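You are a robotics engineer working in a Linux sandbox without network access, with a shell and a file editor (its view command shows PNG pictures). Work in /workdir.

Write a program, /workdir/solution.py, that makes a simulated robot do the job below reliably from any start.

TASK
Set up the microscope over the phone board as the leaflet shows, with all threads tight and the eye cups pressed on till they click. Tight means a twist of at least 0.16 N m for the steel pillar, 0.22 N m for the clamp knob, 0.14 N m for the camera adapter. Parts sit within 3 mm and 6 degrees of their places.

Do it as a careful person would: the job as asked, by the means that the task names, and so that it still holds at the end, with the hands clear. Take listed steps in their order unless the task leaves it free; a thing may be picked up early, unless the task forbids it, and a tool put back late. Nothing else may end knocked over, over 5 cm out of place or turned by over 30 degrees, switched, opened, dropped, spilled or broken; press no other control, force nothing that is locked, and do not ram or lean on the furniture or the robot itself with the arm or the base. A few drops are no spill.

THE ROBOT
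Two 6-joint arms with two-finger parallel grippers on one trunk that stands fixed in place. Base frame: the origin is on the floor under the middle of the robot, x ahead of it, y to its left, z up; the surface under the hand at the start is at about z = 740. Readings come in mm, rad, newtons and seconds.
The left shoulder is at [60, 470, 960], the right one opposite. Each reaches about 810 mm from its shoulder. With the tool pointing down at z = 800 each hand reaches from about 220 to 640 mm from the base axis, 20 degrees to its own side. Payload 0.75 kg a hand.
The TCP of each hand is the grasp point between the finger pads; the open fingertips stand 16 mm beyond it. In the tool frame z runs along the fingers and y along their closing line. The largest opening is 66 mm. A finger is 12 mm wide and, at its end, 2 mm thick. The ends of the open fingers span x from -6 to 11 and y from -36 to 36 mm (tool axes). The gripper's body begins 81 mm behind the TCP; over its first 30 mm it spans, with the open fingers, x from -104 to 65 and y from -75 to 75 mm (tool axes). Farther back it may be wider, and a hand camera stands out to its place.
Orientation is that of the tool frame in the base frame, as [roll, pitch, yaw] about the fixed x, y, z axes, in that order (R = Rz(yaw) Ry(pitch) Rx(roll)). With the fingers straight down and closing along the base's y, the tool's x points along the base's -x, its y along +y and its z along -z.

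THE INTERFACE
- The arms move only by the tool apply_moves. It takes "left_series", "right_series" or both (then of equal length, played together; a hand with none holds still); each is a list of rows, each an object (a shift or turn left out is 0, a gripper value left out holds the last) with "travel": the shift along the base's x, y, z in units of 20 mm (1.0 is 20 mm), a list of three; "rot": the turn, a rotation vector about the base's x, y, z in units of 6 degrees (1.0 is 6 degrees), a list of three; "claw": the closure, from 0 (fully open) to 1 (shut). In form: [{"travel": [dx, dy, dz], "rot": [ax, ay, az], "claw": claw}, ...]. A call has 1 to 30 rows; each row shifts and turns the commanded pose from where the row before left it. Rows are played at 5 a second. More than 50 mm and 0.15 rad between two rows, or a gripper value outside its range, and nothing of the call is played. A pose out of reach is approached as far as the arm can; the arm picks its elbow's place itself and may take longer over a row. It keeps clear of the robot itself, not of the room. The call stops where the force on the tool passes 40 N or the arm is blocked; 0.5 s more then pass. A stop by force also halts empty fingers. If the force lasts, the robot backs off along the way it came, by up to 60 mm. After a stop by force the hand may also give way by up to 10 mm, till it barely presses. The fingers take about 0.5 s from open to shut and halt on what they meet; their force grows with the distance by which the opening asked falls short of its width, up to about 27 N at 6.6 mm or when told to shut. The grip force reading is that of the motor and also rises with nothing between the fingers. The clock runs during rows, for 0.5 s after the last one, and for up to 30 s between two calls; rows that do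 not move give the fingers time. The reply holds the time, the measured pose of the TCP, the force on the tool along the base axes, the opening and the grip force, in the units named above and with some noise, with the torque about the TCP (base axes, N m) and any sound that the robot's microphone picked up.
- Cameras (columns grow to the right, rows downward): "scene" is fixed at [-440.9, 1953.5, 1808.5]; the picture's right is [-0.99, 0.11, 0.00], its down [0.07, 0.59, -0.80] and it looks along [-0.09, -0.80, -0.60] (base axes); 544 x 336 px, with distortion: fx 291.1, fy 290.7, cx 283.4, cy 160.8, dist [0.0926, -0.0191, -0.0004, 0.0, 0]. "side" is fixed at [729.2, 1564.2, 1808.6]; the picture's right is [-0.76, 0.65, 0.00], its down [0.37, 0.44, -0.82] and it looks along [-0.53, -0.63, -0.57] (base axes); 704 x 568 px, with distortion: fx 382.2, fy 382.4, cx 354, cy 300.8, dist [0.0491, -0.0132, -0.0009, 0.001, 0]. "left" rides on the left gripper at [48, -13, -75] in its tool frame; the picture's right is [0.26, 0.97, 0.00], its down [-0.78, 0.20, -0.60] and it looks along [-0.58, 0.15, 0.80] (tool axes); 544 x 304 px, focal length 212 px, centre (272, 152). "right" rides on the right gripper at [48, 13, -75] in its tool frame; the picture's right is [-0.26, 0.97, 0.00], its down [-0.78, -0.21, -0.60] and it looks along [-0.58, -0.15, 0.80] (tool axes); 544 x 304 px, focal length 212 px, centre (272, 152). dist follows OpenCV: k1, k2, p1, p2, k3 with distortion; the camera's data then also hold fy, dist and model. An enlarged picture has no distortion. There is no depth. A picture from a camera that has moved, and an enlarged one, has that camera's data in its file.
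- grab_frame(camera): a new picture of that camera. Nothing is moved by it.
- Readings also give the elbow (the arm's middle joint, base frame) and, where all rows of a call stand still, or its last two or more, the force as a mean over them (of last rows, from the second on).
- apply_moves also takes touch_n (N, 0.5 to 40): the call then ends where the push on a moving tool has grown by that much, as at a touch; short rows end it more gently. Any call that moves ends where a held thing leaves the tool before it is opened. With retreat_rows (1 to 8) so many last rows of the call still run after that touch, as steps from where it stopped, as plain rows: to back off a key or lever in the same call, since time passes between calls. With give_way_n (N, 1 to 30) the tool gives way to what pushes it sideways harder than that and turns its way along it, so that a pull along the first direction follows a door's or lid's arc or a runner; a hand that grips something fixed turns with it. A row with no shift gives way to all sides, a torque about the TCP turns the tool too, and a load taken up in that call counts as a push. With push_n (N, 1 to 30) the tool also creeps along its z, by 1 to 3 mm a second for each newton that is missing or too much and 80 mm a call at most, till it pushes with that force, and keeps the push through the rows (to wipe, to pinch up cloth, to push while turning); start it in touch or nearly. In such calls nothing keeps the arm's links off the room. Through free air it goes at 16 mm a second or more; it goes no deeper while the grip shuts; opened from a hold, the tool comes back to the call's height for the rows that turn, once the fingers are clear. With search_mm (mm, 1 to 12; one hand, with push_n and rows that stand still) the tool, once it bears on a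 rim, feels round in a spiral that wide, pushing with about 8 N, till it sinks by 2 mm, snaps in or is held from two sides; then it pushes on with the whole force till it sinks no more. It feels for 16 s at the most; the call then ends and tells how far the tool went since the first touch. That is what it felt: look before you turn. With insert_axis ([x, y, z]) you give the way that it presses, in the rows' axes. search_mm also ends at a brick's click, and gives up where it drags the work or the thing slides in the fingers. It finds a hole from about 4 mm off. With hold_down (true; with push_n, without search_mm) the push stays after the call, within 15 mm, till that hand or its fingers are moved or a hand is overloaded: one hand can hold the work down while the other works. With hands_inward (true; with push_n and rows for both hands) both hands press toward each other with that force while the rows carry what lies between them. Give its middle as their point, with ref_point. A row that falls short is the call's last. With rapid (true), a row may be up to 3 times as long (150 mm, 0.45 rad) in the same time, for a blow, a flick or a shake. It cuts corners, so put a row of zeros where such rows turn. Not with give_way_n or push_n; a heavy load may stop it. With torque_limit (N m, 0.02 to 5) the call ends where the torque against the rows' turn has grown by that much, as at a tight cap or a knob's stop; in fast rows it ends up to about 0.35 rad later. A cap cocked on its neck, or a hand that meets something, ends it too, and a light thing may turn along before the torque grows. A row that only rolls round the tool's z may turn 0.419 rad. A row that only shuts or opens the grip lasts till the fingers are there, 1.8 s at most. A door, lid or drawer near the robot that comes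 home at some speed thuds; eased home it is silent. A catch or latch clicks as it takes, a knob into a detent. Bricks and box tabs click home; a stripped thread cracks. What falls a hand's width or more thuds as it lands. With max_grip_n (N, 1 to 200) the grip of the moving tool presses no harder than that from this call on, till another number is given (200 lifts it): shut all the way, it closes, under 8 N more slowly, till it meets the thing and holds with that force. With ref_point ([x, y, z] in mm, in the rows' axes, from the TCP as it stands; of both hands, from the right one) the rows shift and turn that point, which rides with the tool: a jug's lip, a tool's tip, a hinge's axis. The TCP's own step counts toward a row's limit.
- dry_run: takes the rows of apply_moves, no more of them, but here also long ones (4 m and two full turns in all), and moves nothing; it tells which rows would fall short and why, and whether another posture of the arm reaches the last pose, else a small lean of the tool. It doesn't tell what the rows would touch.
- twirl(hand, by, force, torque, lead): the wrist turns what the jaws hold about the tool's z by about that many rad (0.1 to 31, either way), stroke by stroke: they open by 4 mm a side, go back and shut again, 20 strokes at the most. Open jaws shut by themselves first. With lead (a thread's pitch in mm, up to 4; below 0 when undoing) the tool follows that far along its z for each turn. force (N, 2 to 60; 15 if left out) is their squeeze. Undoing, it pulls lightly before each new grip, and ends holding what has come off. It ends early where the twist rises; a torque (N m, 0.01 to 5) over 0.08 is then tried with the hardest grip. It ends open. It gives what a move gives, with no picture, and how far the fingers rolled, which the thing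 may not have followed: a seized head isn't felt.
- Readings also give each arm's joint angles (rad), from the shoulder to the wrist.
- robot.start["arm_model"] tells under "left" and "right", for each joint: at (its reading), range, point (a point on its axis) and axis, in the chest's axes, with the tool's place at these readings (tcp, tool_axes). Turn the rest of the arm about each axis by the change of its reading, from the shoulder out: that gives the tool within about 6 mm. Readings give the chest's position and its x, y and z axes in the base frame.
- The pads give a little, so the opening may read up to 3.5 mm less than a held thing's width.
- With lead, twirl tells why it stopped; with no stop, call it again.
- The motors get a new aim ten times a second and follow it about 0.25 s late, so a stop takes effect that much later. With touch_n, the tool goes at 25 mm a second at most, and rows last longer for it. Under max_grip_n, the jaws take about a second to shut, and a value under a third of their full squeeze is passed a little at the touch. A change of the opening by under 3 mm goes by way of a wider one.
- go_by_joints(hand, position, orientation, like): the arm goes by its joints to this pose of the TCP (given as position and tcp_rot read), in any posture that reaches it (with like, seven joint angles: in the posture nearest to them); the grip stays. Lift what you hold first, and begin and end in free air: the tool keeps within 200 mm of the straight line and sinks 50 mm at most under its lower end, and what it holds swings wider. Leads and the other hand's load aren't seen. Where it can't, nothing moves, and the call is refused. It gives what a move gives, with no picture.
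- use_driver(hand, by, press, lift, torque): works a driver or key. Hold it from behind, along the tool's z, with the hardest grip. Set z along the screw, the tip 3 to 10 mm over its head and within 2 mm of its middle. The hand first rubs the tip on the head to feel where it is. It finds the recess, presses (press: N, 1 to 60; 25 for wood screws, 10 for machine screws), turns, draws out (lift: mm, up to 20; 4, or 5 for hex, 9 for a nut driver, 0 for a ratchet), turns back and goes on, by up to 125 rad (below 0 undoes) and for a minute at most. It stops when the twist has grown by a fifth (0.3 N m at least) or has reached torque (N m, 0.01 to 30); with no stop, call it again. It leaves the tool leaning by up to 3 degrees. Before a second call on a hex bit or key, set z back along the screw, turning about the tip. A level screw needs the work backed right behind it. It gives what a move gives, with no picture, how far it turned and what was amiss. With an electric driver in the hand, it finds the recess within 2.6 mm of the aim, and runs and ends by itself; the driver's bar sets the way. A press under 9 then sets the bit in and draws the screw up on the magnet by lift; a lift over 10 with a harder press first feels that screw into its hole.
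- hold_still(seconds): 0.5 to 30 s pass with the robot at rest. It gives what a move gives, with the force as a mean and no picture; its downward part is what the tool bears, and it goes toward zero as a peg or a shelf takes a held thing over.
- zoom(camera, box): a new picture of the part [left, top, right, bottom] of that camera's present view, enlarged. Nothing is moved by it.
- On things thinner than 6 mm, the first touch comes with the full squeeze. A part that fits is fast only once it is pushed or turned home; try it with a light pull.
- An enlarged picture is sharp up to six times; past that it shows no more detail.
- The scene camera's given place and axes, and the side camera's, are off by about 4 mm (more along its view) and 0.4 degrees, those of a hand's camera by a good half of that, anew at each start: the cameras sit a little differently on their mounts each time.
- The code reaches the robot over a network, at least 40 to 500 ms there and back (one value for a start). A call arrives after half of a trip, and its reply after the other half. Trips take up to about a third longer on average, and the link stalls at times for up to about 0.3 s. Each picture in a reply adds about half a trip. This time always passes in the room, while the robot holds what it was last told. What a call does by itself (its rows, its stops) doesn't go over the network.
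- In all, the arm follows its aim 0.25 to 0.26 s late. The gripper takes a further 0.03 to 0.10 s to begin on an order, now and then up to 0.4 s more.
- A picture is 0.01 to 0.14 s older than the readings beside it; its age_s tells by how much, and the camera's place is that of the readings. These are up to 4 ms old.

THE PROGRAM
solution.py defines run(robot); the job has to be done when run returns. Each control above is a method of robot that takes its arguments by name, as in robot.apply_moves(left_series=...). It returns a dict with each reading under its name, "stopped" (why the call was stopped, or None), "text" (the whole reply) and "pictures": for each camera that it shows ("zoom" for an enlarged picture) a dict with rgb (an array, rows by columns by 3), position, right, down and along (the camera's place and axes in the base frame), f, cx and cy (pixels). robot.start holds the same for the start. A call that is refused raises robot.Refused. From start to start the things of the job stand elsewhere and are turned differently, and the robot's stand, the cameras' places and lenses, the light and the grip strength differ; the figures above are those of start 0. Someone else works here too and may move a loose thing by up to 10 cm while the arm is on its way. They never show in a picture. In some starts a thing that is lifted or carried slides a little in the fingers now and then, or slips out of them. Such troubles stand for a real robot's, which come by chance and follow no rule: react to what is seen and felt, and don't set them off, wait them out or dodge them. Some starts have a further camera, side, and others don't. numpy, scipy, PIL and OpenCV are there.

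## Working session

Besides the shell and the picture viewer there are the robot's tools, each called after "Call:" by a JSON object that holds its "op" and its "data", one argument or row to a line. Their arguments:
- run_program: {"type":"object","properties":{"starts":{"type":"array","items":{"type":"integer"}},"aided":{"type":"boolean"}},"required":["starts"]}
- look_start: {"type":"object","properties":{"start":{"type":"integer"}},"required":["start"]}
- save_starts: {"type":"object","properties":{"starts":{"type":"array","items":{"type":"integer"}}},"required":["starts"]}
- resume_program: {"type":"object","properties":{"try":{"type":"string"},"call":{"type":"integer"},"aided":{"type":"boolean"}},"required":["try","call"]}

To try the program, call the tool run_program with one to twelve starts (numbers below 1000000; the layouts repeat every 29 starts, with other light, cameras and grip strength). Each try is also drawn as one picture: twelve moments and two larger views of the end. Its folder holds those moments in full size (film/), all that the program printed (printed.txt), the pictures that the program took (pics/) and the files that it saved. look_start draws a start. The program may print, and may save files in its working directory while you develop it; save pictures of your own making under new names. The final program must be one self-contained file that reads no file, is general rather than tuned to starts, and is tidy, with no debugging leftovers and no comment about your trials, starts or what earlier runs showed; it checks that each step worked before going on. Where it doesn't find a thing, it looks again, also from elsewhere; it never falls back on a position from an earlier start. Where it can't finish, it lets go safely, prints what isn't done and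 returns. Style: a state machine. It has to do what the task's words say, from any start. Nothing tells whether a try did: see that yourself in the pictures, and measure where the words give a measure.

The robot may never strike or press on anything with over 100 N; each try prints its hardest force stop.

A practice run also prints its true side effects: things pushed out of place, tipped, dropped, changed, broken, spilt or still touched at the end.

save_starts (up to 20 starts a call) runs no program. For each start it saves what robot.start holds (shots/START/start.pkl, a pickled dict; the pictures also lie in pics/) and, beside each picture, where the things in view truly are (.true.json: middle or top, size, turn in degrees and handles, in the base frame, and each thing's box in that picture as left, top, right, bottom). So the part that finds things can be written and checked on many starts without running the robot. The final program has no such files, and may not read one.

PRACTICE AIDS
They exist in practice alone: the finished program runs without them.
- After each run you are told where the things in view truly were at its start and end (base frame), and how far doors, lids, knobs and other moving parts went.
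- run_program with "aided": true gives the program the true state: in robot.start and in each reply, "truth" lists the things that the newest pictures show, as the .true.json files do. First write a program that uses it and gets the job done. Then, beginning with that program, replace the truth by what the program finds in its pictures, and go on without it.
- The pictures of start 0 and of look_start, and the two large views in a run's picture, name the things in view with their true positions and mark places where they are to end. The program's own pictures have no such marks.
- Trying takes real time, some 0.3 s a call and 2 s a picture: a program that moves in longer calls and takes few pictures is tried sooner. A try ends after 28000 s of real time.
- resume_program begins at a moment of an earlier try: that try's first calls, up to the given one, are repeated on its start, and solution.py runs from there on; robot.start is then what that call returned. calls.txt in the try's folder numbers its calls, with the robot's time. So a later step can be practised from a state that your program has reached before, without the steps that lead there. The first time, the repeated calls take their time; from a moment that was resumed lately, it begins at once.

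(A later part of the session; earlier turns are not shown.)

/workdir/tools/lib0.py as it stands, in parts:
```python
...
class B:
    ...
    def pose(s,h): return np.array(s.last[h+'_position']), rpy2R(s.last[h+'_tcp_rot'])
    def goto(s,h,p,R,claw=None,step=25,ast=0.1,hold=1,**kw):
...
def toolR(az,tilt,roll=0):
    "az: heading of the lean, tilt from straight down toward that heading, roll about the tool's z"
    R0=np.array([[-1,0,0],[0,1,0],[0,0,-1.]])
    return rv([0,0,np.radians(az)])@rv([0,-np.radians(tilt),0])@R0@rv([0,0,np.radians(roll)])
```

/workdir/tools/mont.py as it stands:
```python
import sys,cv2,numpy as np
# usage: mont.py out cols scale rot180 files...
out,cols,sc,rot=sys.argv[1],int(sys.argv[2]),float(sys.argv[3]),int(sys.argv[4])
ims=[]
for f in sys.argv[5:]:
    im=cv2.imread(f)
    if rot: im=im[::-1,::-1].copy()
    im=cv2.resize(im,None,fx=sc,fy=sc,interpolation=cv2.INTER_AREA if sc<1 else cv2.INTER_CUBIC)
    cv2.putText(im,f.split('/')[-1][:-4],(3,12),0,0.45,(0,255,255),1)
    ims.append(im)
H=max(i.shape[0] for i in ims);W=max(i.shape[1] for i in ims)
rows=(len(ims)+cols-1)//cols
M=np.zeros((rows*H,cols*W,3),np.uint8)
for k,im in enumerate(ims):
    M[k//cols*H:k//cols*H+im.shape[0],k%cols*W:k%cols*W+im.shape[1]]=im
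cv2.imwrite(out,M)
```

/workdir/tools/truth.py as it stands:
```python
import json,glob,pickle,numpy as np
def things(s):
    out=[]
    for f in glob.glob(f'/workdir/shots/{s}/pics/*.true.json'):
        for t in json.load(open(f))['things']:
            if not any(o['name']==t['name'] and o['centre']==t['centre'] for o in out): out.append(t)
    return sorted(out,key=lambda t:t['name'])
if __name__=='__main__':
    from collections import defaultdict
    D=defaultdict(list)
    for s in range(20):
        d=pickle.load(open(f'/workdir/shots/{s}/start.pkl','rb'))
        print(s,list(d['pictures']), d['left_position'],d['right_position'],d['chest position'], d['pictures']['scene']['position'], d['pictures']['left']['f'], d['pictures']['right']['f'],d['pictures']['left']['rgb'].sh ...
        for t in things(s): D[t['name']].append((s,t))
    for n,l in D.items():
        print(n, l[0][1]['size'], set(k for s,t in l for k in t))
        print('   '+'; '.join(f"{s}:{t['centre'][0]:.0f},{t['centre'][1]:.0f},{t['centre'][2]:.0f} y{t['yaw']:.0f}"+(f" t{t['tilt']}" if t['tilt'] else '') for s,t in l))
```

View /tmp/a.png

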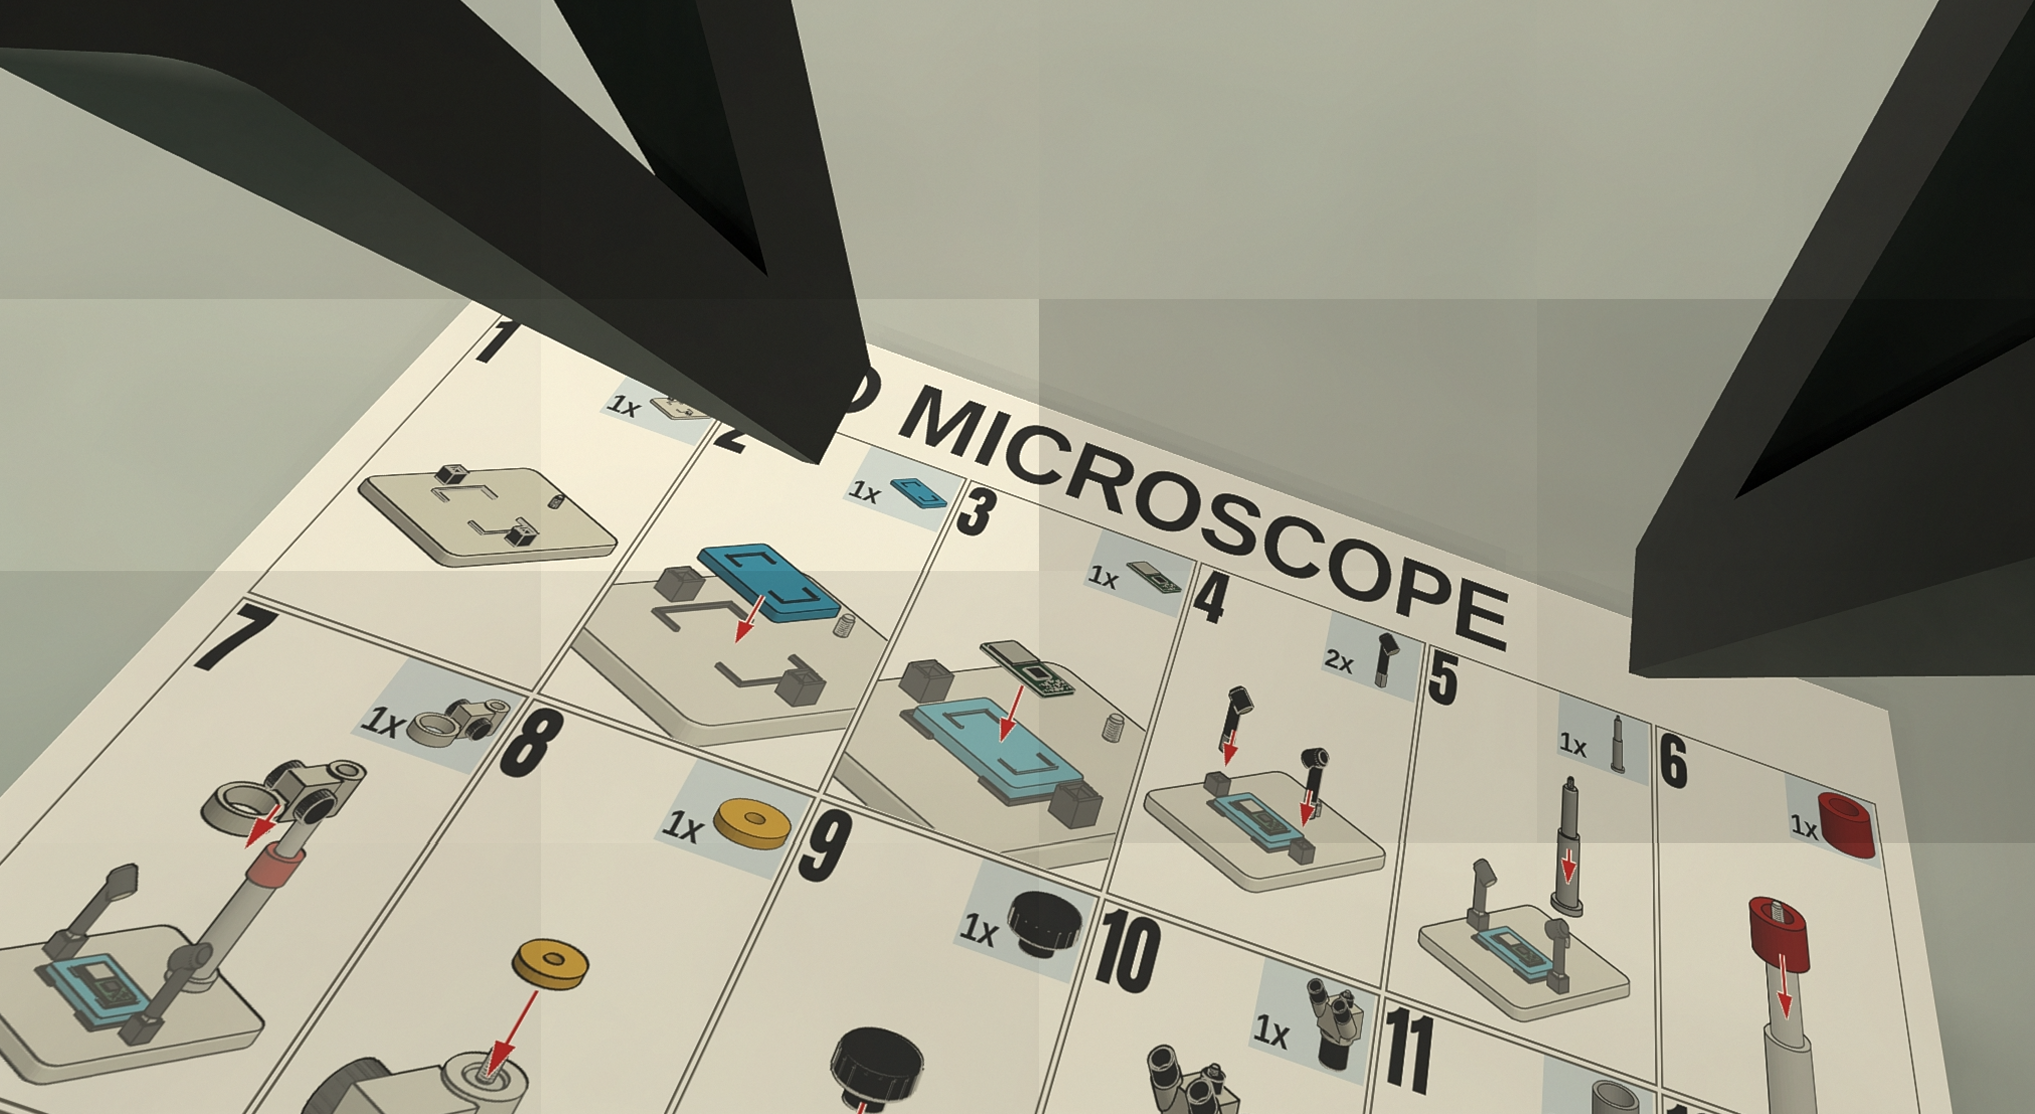

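View /tmp/b.png

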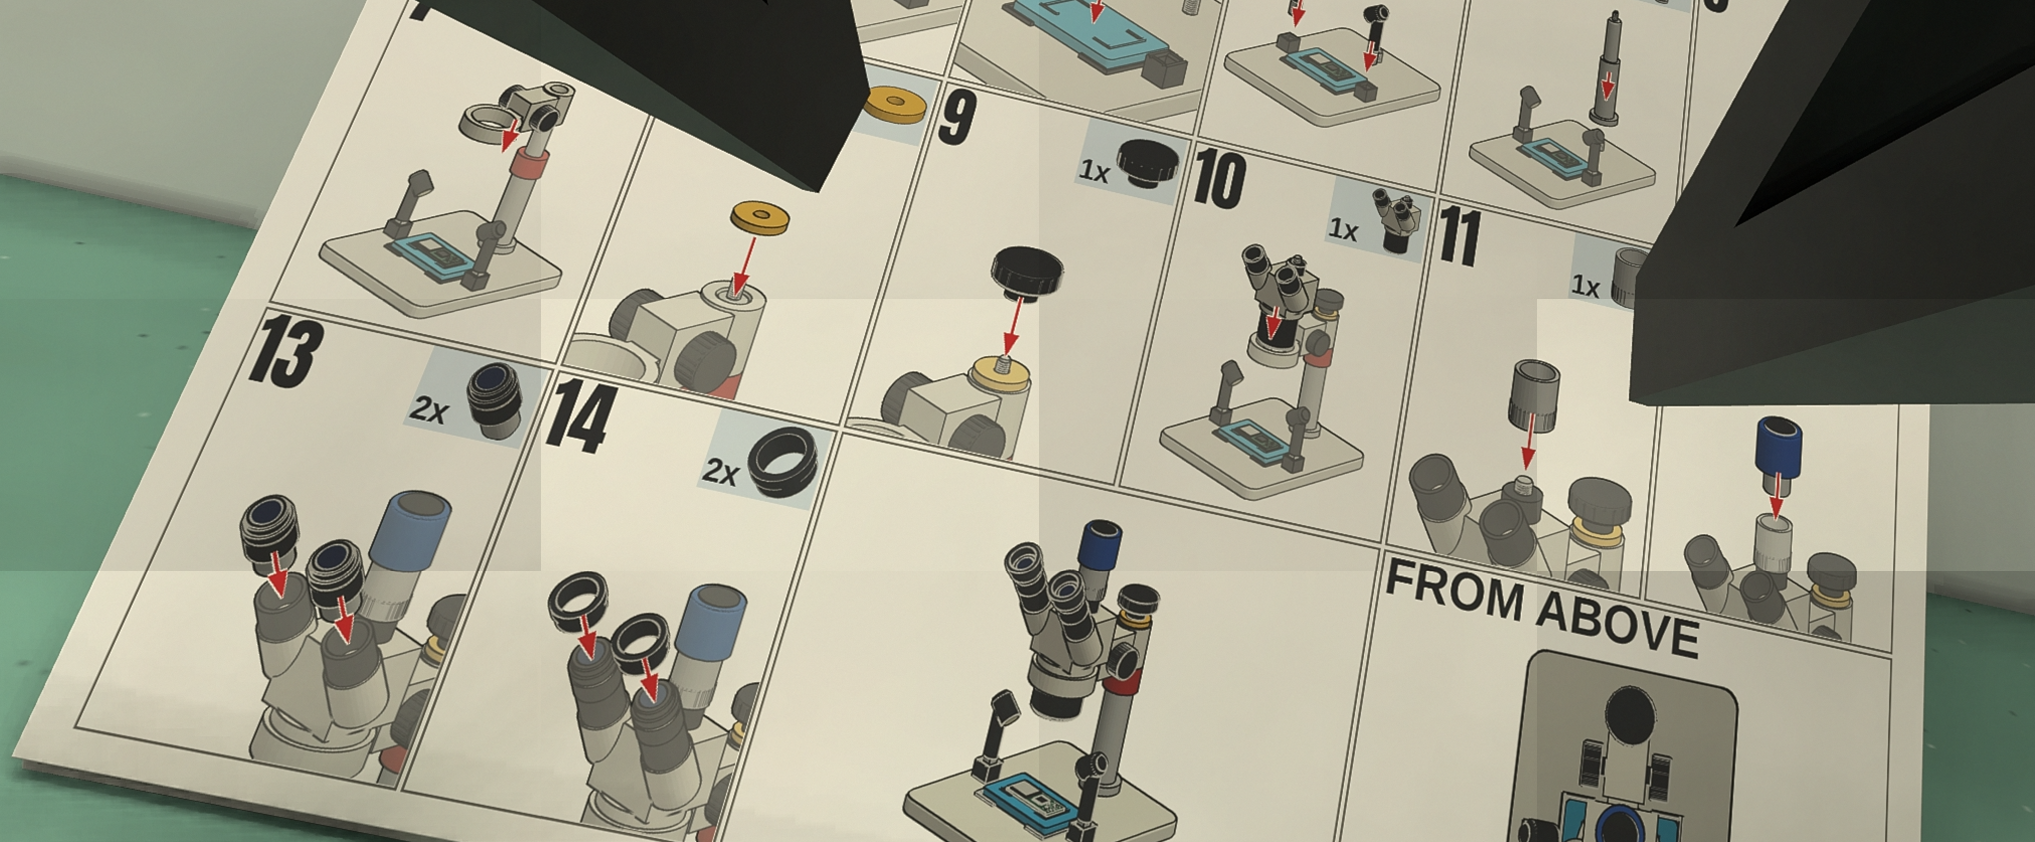

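```bash
cd /workdir; cp /tmp/a.png leaflet_a.png; cp /tmp/b.png leaflet_b.png; cat > tools/topview.py <<'EOF'
import cv2,pickle,numpy as np,sys
def proj(p,X):
    d=X-p['position']; x=d@p['right']/(d@p['along']); y=d@p['down']/(d@p['along'])
    if 'dist' in p:
        k1,k2,p1,p2,k3=p['dist']; r2=x*x+y*y; f=1+k1*r2+k2*r2*r2
        x,y=x*f+2*p1*x*y+p2*(r2+2*x*x), y*f+p1*(r2+2*y*y)+2*p2*x*y
    u=p['f']*x+p['cx']; v=p.get('fy',p['f'])*y+p['cy']
    u[d@p['along']<0]=-99
    return u,v
def top(p,z=752,res=2.5):
    xs=np.arange(850,150,-res); ys=np.arange(550,-700,-res)
    X=np.stack(list(np.meshgrid(xs,ys,indexing='ij'))+[np.full((len(xs),len(ys)),z)],-1)
    u,v=proj(p,X)
    im=cv2.remap(p['rgb'][...,::-1].copy(),u.astype('f4'),v.astype('f4'),cv2.INTER_CUBIC)
    for x in range(200,850,100):
        for y in range(-600,600,100):
            cv2.circle(im,(int((550-y)/res),int((850-x)/res)),2 if y else 3,(0,0,255),-1)
    for sy in (470,-470): cv2.circle(im,(int((550-sy)/res),int((850-60)/res)),int(570/res),(0,255,255),1)
    return im
if __name__=='__main__':
    rows=[]
    for s in map(int,sys.argv[1:]):
        d=pickle.load(open(f'shots/{s}/start.pkl','rb'))
        r=np.hstack([top(d['pictures'][c]) for c in ('scene','side','right')]); cv2.putText(r,str(s),(5,20),0,0.7,(0,255,255),2); rows.append(r)
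    cv2.imwrite('/tmp/m.png',np.vstack(rows))
EOF
python3 tools/topview.py 0 1 2 3 4
```

```text
(no output)
```

View /tmp/m.png

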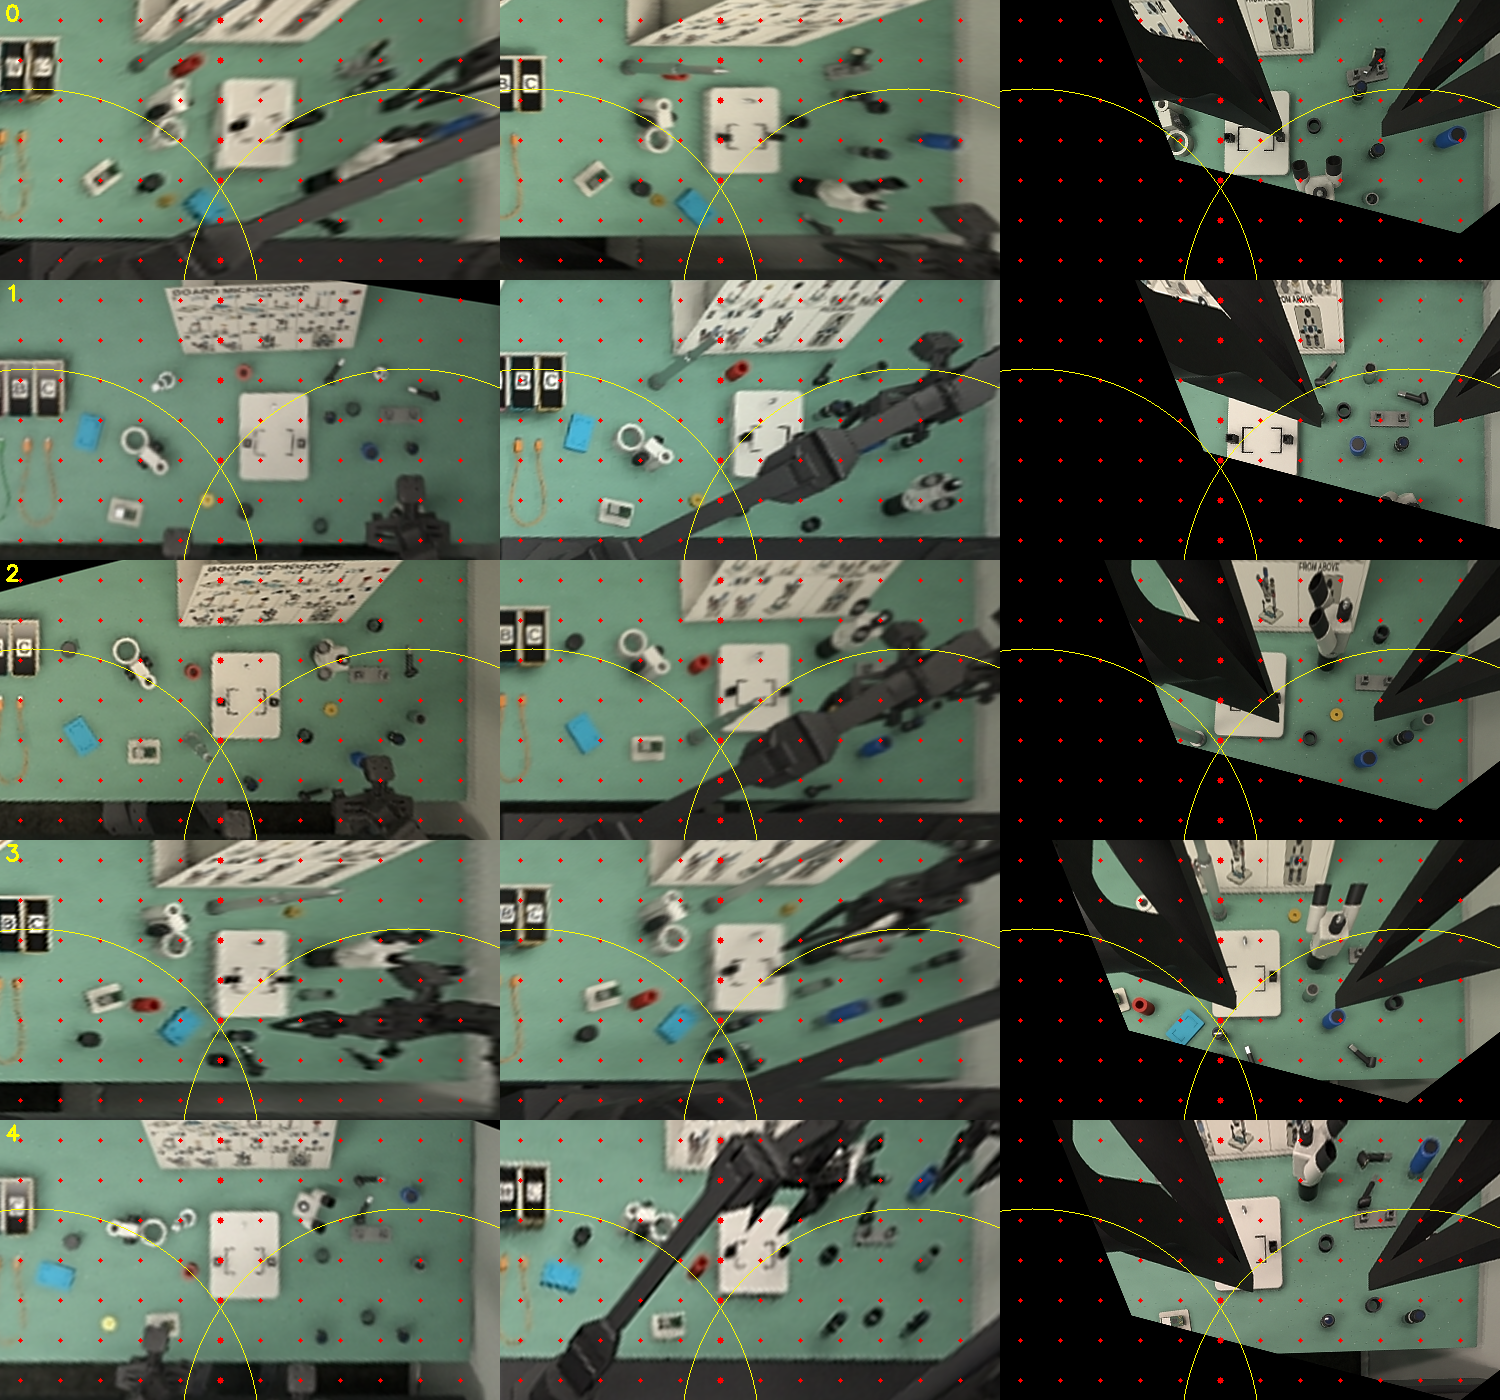

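```bash
cd /workdir; cat > /tmp/t.py <<'EOF'
import sys; sys.path.insert(0,'tools')
from topview import *
ims=[]
for s in range(20):
    d=pickle.load(open(f'shots/{s}/start.pkl','rb'))
    r=np.hstack([top(d['pictures'][c])[50:230,150:340] for c in ('scene','side')]); cv2.putText(r,str(s),(5,20),0,0.7,(0,255,255),2); ims.append(r)
    print(s,d['pictures']['side']['position'],d['pictures']['side']['f'],d['pictures']['side']['rgb'].shape,d['pictures']['scene']['f'],d['pictures']['scene']['rgb'].shape)
cv2.imwrite('/tmp/m.png',np.vstack([np.hstack(ims[i:i+4]) for i in range(0,20,4)]))
EOF
python3 /tmp/t.py
```

```text
0 [ 729.2 1564.2 1808.6] 382.2 (568, 704, 3) 291.1 (336, 544, 3)
1 [-426.3 1537.3 2275.2] 414.7 (568, 704, 3) 249.8 (336, 544, 3)
2 [-415.9 1507.8 2334.1] 424.9 (568, 704, 3) 302.3 (336, 544, 3)
3 [-321.5 1954.3 1814.7] 371.8 (568, 704, 3) 355.4 (336, 544, 3)
4 [-1151.2  1236.5  2298.1] 305.4 (568, 704, 3) 222.3 (336, 544, 3)
5 [ 143.3 2211.3 1979.5] 464.0 (568, 704, 3) 403.5 (336, 544, 3)
6 [-928.4 2444.5 2226. ] 730.3 (568, 704, 3) 423.0 (336, 544, 3)
7 [-1211.1  1299.2  2217.1] 322.4 (568, 704, 3) 307.3 (336, 544, 3)
8 [-481.6 1484.4 2317.1] 424.9 (568, 704, 3) 315.2 (336, 544, 3)
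9 [ 449.5 1608.3 1982.9] 374.5 (568, 704, 3) 395.9 (336, 544, 3)
10 [-552.1 2264.  1955.3] 502.4 (568, 704, 3) 431.0 (336, 544, 3)
11 [-1216.6  1223.2  2297. ] 324.1 (568, 704, 3) 298.0 (336, 544, 3)
12 [-123.  1953.5 1785.5] 361.7 (568, 704, 3) 397.0 (336, 544, 3)
13 [-1095.3  2089.2  1991.7] 599.6 (568, 704, 3) 351.3 (336, 544, 3)
14 [-544.1 1443.  2277.7] 438.6 (568, 704, 3) 269.4 (336, 544, 3)
15 [-1048.7  1962.4  2187.8] 526.0 (568, 704, 3) 299.2 (336, 544, 3)
16 [ 350.6 1531.9 2140.2] 390.7 (568, 704, 3) 261.0 (336, 544, 3)
17 [-576.1 1635.1 2190.9] 437.7 (568, 704, 3) 305.9 (336, 544, 3)
18 [-1229.6  2422.3  2134.8] 791.2 (568, 704, 3) 298.2 (336, 544, 3)
19 [-1106.6  1881.4  2272. ] 493.3 (568, 704, 3) 361.5 (336, 544, 3)
```

View /tmp/m.png

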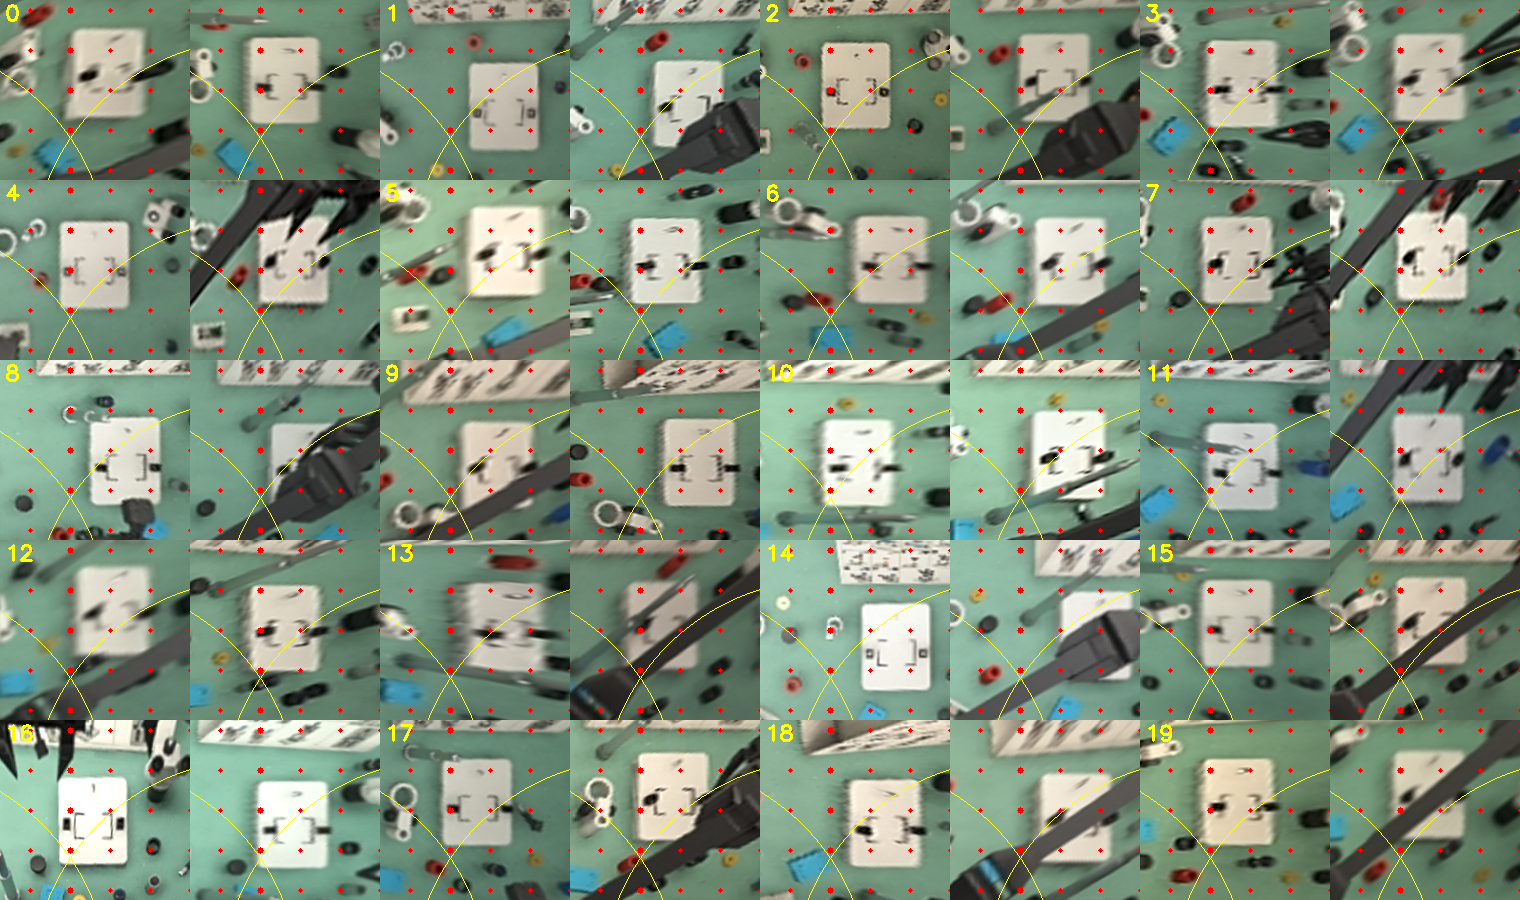

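```bash
cd /workdir; cat > /tmp/body.py <<'EOF'
def run(robot):
    b=B(robot)
    b.goto('left',[300,250,1000],toolR(0,0))
    b.goto('right',[385,-70,950],toolR(0,0),claw=1)
    b.goto('right',[385,-70,800],toolR(0,0),claw=1)
    robot.grab_frame(camera='right')
    robot.zoom(camera='side', box=[110,280,210,360])
    b.goto('right',[385,-70,740],toolR(0,0),claw=1,step=5,touch_n=6)
    print(b.last['text'])
    p,R=b.pose('right')
    robot.grab_frame(camera='right')
    r=robot.apply_moves(right_series=[{'travel':[0,0,0.2]}]+[{'travel':[0,0,0]}]*2); print(r['right_position'],r['right_wrist_force'])
    for i in range(14):
        r=robot.apply_moves(right_series=[{'travel':[0.125,0,0]}]*2+[{'travel':[0,0,0]}]*2); print(r['right_position'],r['right_wrist_force'],r['right_tcp_rot'],r['stopped'])
        if np.linalg.norm(r['right_wrist_force'])>22: break
    robot.grab_frame(camera='right')
    robot.zoom(camera='side', box=[110,280,210,360])
EOF
cat tools/lib0.py /tmp/body.py > solution.py
```

```text
(no output)
```

Call:
{"op": "run_program", "data": {
  "starts": [0],
  "aided": true
}}

```text
start 0: the program ran to its end; ended at 25 s after 19 calls; force stops 0; side effects: ms base is still touched; picture: runs/006_start0/film.png
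truly, at the start (base frame, mm): stage mat middle [319.0, 42.0, 745.0], turned -136.0 degrees; phone board middle [395.0, 301.0, 754.0], turned -53.0 degrees; red collar middle [662.0, 104.0, 752.0], turned -96.0 degrees; focus arm middle [533.0, 160.0, 760.0], turned -79.0 degrees; brass washer middle [339.0, 136.0, 742.0], turned 10.0 degrees; microscope head middle [386.0, -227.0, 804.0], turned 97.0 degrees; eyepiece middle [463.0, -360.0, 765.0], turned -115.0 degrees; eyepiece middle [605.0, -320.0, 765.0], turned -155.0 degrees; blue camera middle [492.0, -520.0, 767.0], turned -161.0 degrees; spot lamp middle [694.0, -357.0, 753.0], turned 54.0 degrees; spot lamp middle [281.0, -260.0, 748.0], turned -39.0 degrees; steel pillar middle [677.0, 208.0, 826.0], turned -98.0 degrees; clamp knob middle [372.0, 195.0, 751.0], turned 15.0 degrees; eye cup middle [573.0, -416.0, 748.0], turned -81.0 degrees; eye cup middle [537.0, -212.0, 748.0], turned -26.0 degrees; camera adapter middle [352.0, -351.0, 757.0], turned 141.0 degrees
truly, at the end (base frame, mm): stage mat middle [319.0, 42.0, 745.0], turned -136.0 degrees; phone board middle [395.0, 301.0, 754.0], turned -53.0 degrees; red collar middle [662.0, 104.0, 752.0], turned -96.0 degrees; focus arm middle [533.0, 160.0, 760.0], turned -79.0 degrees; brass washer middle [339.0, 136.0, 742.0], turned 10.0 degrees; microscope head middle [386.0, -227.0, 804.0], turned 97.0 degrees; eyepiece middle [463.0, -360.0, 765.0], turned -115.0 degrees; eyepiece middle [605.0, -320.0, 765.0], turned -155.0 degrees; blue camera middle [492.0, -520.0, 767.0], turned -161.0 degrees; spot lamp middle [694.0, -357.0, 753.0], turned 54.0 degrees; spot lamp middle [281.0, -260.0, 748.0], turned -39.0 degrees; steel pillar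 middle [677.0, 208.0, 826.0], turned -98.0 degrees; clamp knob middle [372.0, 195.0, 751.0], turned 15.0 degrees; eye cup middle [573.0, -416.0, 748.0], turned -81.0 degrees; eye cup middle [537.0, -212.0, 748.0], turned -26.0 degrees; microscope base middle [518.0, -65.0, 757.0], turned -90.0 degrees
left goto [ 300.  250. 1000.] err [ 0.4 -2.5  2.6] [-0.   0.3 -0.1] stop None [] q [0.745, -0.082, 0.0, 1.859, 0.003, 1.368, 0.742] F [2.1, -3.2, 1.5]
right goto [385. -70. 950.] err [-3.1 -2.6 -2.2] [-0.5  0.2  0.3] stop None [] q [0.892, 0.581, 0.0, 1.089, -0.002, 1.48, 0.885] F [-3.7, -5.1, -0.3]
right goto [385. -70. 800.] err [-0.6 -2.1  4.1] [ 0.3 -0.5  0.1] stop None [] q [0.888, 0.737, 0.0, 1.314, -0.003, 1.084, 0.887] F [0.8, 0.0, 1.4]
right goto [385. -70. 740.] err [-0.2 -2.2 12.7] [ 0.2 -0.4  0.1] stop stopped in row 13 (right hand): the force on the tool changed by as much as was asked; the commanded pose now lies on the row's line, as far along as the tool got [] q [0.887, 0.831, 0.0, 1.325, -0.003, 0.979, 0.887] F [0.1, 0.6, 2.3]
time_s: 10.2
left_position: [300.5, 247.8, 1002.2]
left_tcp_rot: [-3.14, -0.004, -3.142]
left_wrist_force: [1.4, -0.1, 0.6]
left_moment: [0.06, 0.03, -0.01]
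left_grip_width: 66.2
left_grip_force: 0.0
left_joint angles: [0.744, -0.084, 0.0, 1.862, 0.005, 1.365, 0.742]
left_elbow: [84.8, 446.3, 1264.9]
right_position: [384.8, -72.2, 752.7]
right_tcp_rot: [3.138, 0.007, -3.14]
right_wrist_force: [0.1, 0.6, 2.3]
right_moment: [-0.05, 0.07, 0.05]
right_grip_width: 0.0
right_grip_force: 19.4
right_joint angles: [0.887, 0.831, 0.0, 1.325, -0.003, 0.979, 0.887]
right_elbow: [225.7, -266.9, 1118.2]
right joints allow a turn about the tool's z of: [2.094, -3.84]
chest position: [-0.2, 0.1, 959.9]
chest axes: [[1.0, 0.0, 0.0001], [0.0, 1.0, 0.0], [-0.0001, 0.0, 1.0]]
stopped in row 13 (right hand): the force on the tool changed by as much as was asked; the commanded pose now lies on the row's line, as far along as the tool got
[384.6, -72.2, 752.7] [2.3, 3.0, -1.1]
[385.6, -72.4, 754.7] [-2.6, -2.8, -0.4] [3.14, 0.005, -3.14] None
[391.6, -71.6, 758.6] [-4.1, -4.2, 2.4] [3.134, 0.011, -3.141] None
[396.8, -71.1, 759.4] [-4.3, -4.6, 1.7] [3.134, 0.011, -3.141] None
[401.7, -71.8, 758.9] [-4.2, -5.0, 1.5] [3.134, 0.011, -3.141] None
[406.5, -71.4, 759.4] [-3.8, -4.3, 0.6] [3.134, 0.011, -3.14] None
[409.4, -71.0, 759.0] [-5.6, -6.3, 0.6] [3.138, 0.005, -3.138] None
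[409.4, -70.4, 758.7] [-9.3, -8.0, 5.2] [-3.14, -0.002, -3.135] None
[409.6, -70.2, 758.8] [-14.5, -13.0, 8.7] [-3.131, -0.012, -3.131] None
[409.8, -70.0, 758.8] [-20.0, -16.8, 11.7] [-3.122, -0.023, -3.128] None
```

```bash
cd /workdir
cat > tools/kin.py <<'EOF'
import numpy as np, pickle, cv2
from scipy.spatial.transform import Rotation as Rot
def rpy2R(r): return Rot.from_euler('xyz', r).as_matrix()
def rv(v): return cv2.Rodrigues(np.asarray(v,float))[0]
def logR(R): return Rot.from_matrix(R).as_rotvec()
def unit(v): v=np.array(v,float); return v/np.linalg.norm(v)
def Rz(a): c,s=np.cos(a),np.sin(a); return np.array([[c,-s,0],[s,c,0],[0,0,1.]])
def Ry(a): c,s=np.cos(a),np.sin(a); return np.array([[c,0,s],[0,1,0],[-s,0,c]])
def Rx(a): c,s=np.cos(a),np.sin(a); return np.array([[1,0,0],[0,c,-s],[0,s,c]])
def TT(R=np.eye(3),p=(0,0,0)):
    T=np.eye(4); T[:3,:3]=R; T[:3,3]=p; return T
def inv(T): return TT(T[:3,:3].T,-T[:3,:3].T@T[:3,3])
SH={'left':np.array([60,470,960.]),'right':np.array([60,-470,960.])}
L1=np.hypot(60,300); A1=np.arctan2(60,300); L2=300.; L3=199.8
SG={'left':np.array([-1,1,1,-1,1,-1]),'right':np.ones(6)}
LO=np.array([-3.054,-1.815,0.28,-3.054,-1.8326,-3.054]); HI=np.array([3.054,1.2217,3.1,3.054,2.199,3.054])
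def fk(h,q):
    R=Rz(q[0])@Ry(q[1]); p=SH[h]+R@[60,0,300]; R=R@Ry(q[2]); p=p+R[:,2]*L2
    R=R@Rz(q[3])@Ry(q[4])@Rz(q[5]); return TT(R,p+R[:,2]*L3)
def ik(h,T,near=None):
    w=T[:3,3]-T[:3,2]*L3-SH[h]; d=np.linalg.norm(w)
    c=(d*d-L1*L1-L2*L2)/(2*L1*L2)
    if abs(c)>1: return None
    e=np.arccos(c); q1=np.arctan2(w[1],w[0])
    q2=np.arctan2(np.hypot(w[0],w[1]),w[2])-np.arctan2(L2*np.sin(e),L1+L2*c)-A1; q3=e+A1
    M=(Rz(q1)@Ry(q2+q3)).T@T[:3,:3]
    out=[]
    for s in (1,-1):
        out.append(np.array([q1,q2,q3,np.arctan2(s*M[1,2],s*M[0,2]),s*np.arccos(np.clip(M[2,2],-1,1)),np.arctan2(s*M[2,1],-s*M[2,0])]))
    if near is None: return out
    return min(out,key=lambda q:np.abs(q-near).sum())
def ok(q,m=0.02): return q is not None and np.all(q>LO+m) and np.all(q<HI-m)
def cam0(h):
    s=-1 if h=='left' else 1
    a=unit([-0.5780,-0.1549*s,0.8012]); r=unit([-0.2588*s,0.9659,0]); d=np.cross(a,r)
    return TT(np.array([r,d,a]).T,[48.3,12.9*s,-75])
def toolR(az,tilt,roll=0):
    return Rz(np.radians(az))@Ry(np.pi-np.radians(tilt))@Rz(np.radians(roll))
def readT(r,h): return TT(rpy2R(r[h+'_tcp_rot']),r[h+'_position'])
def readq(r,h): return np.delete(r[h+'_joint angles'],2)*SG[h]
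def picT(p): return TT(np.array([p['right'],p['down'],p['along']]).T,p['position'])
class B:
    def __init__(s, robot):
        s.r=robot; s.last=robot.start; s.log=[]
        s.qc={h:ik(h,readT(s.last,h),readq(s.last,h)) for h in SH}
        s.log.append(('start',{},s.last,dict(s.qc)))
    def call(s,name,**kw):
        r=getattr(s.r,name)(**kw)
        if 'left_position' in r: s.last=r
        s.log.append((name,kw,r,dict(s.qc))); return r
    def save(s): pickle.dump(s.log,open('log.pkl','wb'))
    def q(s,h): return ik(h,readT(s.last,h),readq(s.last,h))
    def play(s,h,qs,claw=None,**kw):
        for i in range(0,len(qs),30):
            rows=[]; T0=fk(h,s.qc[h])
            for q in qs[i:i+30]:
                T=fk(h,q); rows.append({'travel':list((T[:3,3]-T0[:3,3])/20),'rot':list(np.degrees(logR(T[:3,:3]@T0[:3,:3].T))/6)}); T0=T
                if claw is not None: rows[-1]['claw']=claw
            s.qc[h]=q
            r=s.call('apply_moves',**{h+'_series':rows},**kw)
            bad=[(k,v) for k,v in r.items() if 'reach' in k]
            if r['stopped'] or bad: print('!!',r['stopped'],bad)
        return r
    def movej(s,h,q,hold=1,claw=None,step=30,**kw):
        q0=s.qc[h]; n=1
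        while True:
            qs=[q0+(q-q0)*(i+1)/n for i in range(n)]; Ts=[fk(h,x) for x in [q0]+qs]
            if all(np.linalg.norm(a[:3,3]-b[:3,3])<step and np.linalg.norm(logR(a[:3,:3]@b[:3,:3].T))<0.13 for a,b in zip(Ts,Ts[1:])) and np.abs(q-q0).max()/n<0.2: break
            n+=1
        return s.play(h,qs+[q]*hold,claw,**kw)
    def movel(s,h,T,hold=1,claw=None,step=25,**kw):
        T0=fk(h,s.qc[h]); d=T[:3,3]-T0[:3,3]; w=logR(T[:3,:3]@T0[:3,:3].T)
        n=max(1,int(np.ceil(max(np.linalg.norm(d)/step,np.linalg.norm(w)/0.1)))); qs=[]; q=s.qc[h]
        for i in range(n):
            q=ik(h,TT(rv(w*(i+1)/n)@T0[:3,:3],T0[:3,3]+d*(i+1)/n),q); qs.append(q)
            assert ok(q,0),q
        return s.play(h,qs+[q]*hold,claw,**kw)
def lookpose(h,target,az,tilt,roll,D,pix=(272,85)):
    R=toolR(az,tilt,roll); C=cam0(h); ray=unit([(pix[0]-272)/211.6,(pix[1]-152)/211.6,1])
    return TT(R,np.array(target)-R@(C[:3,3]+C[:3,:3]@ray*D))
EOF
cat > /tmp/t.py <<'EOF'
import sys; sys.path.insert(0,'tools')
from kin import *
for s in range(6):
    d=pickle.load(open(f'shots/{s}/start.pkl','rb'))
    for h in SH:
        T=readT(d,h); q=readq(d,h); qa=np.delete(d['arm_model'][h]['at'],2)*SG[h]
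        print(h,(ik(h,T,q)-qa).round(4),(fk(h,qa)[:3,3]-T[:3,3]).round(2), (inv(T)@picT(d['pictures'][h])-cam0(h))[:3].round(3).ravel())
EOF
python3 /tmp/t.py
```

```text
left [-0.0006 -0.0025  0.0025  0.001  -0.0011 -0.0018] [ 0.31 -0.27 -0.44] [-4.000e-03 -2.000e-03  1.000e-03 -1.696e+00  1.000e-03 -2.000e-03
 -3.000e-03  1.552e+00  1.000e-03  1.000e-03  1.000e-03  1.340e-01]
right [ 0.0004 -0.0016  0.0019 -0.0016 -0.0006  0.0011] [ 0.25  0.34 -0.13] [ 0.002 -0.001  0.001 -0.785  0.001  0.002  0.002 -0.329 -0.     0.001
  0.001  0.133]
left [-0.001  -0.0021  0.0021  0.0019 -0.0007 -0.0007] [ 0.25 -0.31 -0.36] [-3.000e-03 -3.000e-03  3.000e-03  1.199e+00  1.000e-03 -3.000e-03
 -1.000e-03 -6.280e-01 -2.000e-03  3.000e-03  2.000e-03 -3.030e-01]
right [ 0.001  -0.0017  0.0019 -0.0012 -0.0007  0.0031] [0.42 0.07 0.01] [ 0.004 -0.003  0.002 -0.49   0.001  0.001  0.005 -0.346 -0.002  0.003
  0.002  0.184]
left [-0.0005 -0.0018  0.0012  0.0006  0.0006  0.0002] [ 0.34 -0.38 -0.46] [-0.000e+00 -1.000e-03  1.000e-03 -7.670e-01  0.000e+00  1.000e-03
 -2.000e-03  2.206e+00  2.000e-03  2.000e-03  1.000e-03  4.100e-02]
right [ 0.     -0.002   0.0021 -0.0005 -0.0007  0.0017] [ 0.3   0.38 -0.18] [ 0.004 -0.002  0.001 -0.696  0.001  0.004  0.002 -0.317  0.002  0.001
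  0.001  0.114]
left [-0.0001 -0.0022  0.0027  0.0009 -0.0008 -0.002 ] [ 0.37 -0.47 -0.14] [-3.000e-03 -2.000e-03  1.000e-03 -1.939e+00  1.000e-03 -3.000e-03
 -2.000e-03 -4.740e-01 -1.000e-03  2.000e-03  1.000e-03 -3.260e-01]
right [ 0.0002 -0.0022  0.0027 -0.0008 -0.0014  0.0013] [ 0.2   0.37 -0.2 ] [ 0.003 -0.002  0.002 -0.752  0.001  0.002  0.003 -0.346 -0.001  0.002
  0.002  0.233]
left [-0.0008 -0.0008  0.0008  0.0007  0.0003 -0.002 ] [ 0.33 -0.09 -0.15] [-0.004 -0.001  0.     0.906  0.001 -0.002 -0.004  0.897  0.002  0.001
  0.001 -0.168]
right [-0.0007 -0.002   0.0021  0.0006 -0.001  -0.0004] [ 0.16  0.41 -0.11] [ 0.001 -0.    -0.    -0.427  0.     0.002 -0.     0.054  0.002 -0.
 -0.     0.239]
left [-0.0001 -0.0034  0.005   0.0006 -0.0031  0.0003] [ 0.15 -0.34 -0.3 ] [-2.000e-03 -2.000e-03  1.000e-03 -1.267e+00  1.000e-03 -1.000e-03
 -2.000e-03 -1.405e+00  0.000e+00  2.000e-03  1.000e-03 -1.590e-01]
right [-0.0001 -0.0026  0.0038 -0.0003 -0.0033  0.0005] [0.28 0.23 0.12] [ 0.002 -0.002  0.002 -0.667  0.001  0.002  0.    -0.277  0.002  0.002
  0.001 -0.012]
```

```bash
cd /workdir; sed -i 's/L1=np.hypot(60,300); A1=np.arctan2(60,300); L2=300.; L3=199.8/L1=np.hypot(59.55,300); A1=np.arctan2(59.55,300); L2=300.; L3=199.74/; s/R@\[60,0,300\]/R@[59.55,0,300]/' tools/kin.py
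cat > /tmp/t.py <<'EOF'
import sys; sys.path.insert(0,'tools')
from kin import *
E={h:[] for h in SH}; C={h:[] for h in SH}; ims=[]
for s in range(20):
    d=pickle.load(open(f'shots/{s}/start.pkl','rb'))
    for h in SH:
        T=readT(d,h); q=readq(d,h); qa=np.delete(d['arm_model'][h]['at'],2)*SG[h]
        E[h].append(ik(h,T,q)-qa); X=inv(cam0(h))@inv(T)@picT(d['pictures'][h]); C[h].append(np.r_[cam0(h)[:3,:3]@X[:3,3],np.degrees(logR(X[:3,:3]))])
    if s<6: ims.append(np.hstack([cv2.resize(d['pictures'][h]['rgb'][60:160,170:370,::-1],None,fx=2,fy=2) for h in SH]))
for h in SH: print(h,np.mean(E[h],0).round(4),np.std(E[h],0).round(4),'\n',np.mean(C[h],0).round(2),np.std(C[h],0).round(2))
print(np.array(C['left'])[:6].round(1))
M=np.vstack(ims)
for x in (62,338,462,738): M[:,x]=(0,0,255)
cv2.imwrite('/tmp/m.png',M)
EOF
python3 /tmp/t.py
```

```text
left [-0.0002 -0.0002  0.0002  0.0007 -0.0006 -0.0007] [0.0004 0.0008 0.0013 0.0007 0.001  0.0008] 
 [-0.73  0.53 -0.12  0.11 -0.09  0.12] [1.54 1.4  0.14 0.06 0.06 0.06]
right [ 0.0001 -0.0005  0.0008 -0.0005 -0.0011  0.0012] [0.0004 0.0005 0.0007 0.0006 0.0009 0.0009] 
 [-0.71 -0.27  0.18  0.12  0.11 -0.14] [0.2  0.18 0.16 0.08 0.08 0.05]
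[[-1.7  1.6  0.1  0.1 -0.2  0.1]
 [ 1.2 -0.6 -0.3  0.2  0.   0.2]
 [-0.8  2.2  0.   0.1 -0.1 -0. ]
 [-1.9 -0.5 -0.3  0.1 -0.1  0.2]
 [ 0.9  0.9 -0.2  0.1 -0.2  0.1]
 [-1.3 -1.4 -0.2  0.1 -0.1  0.1]]
```

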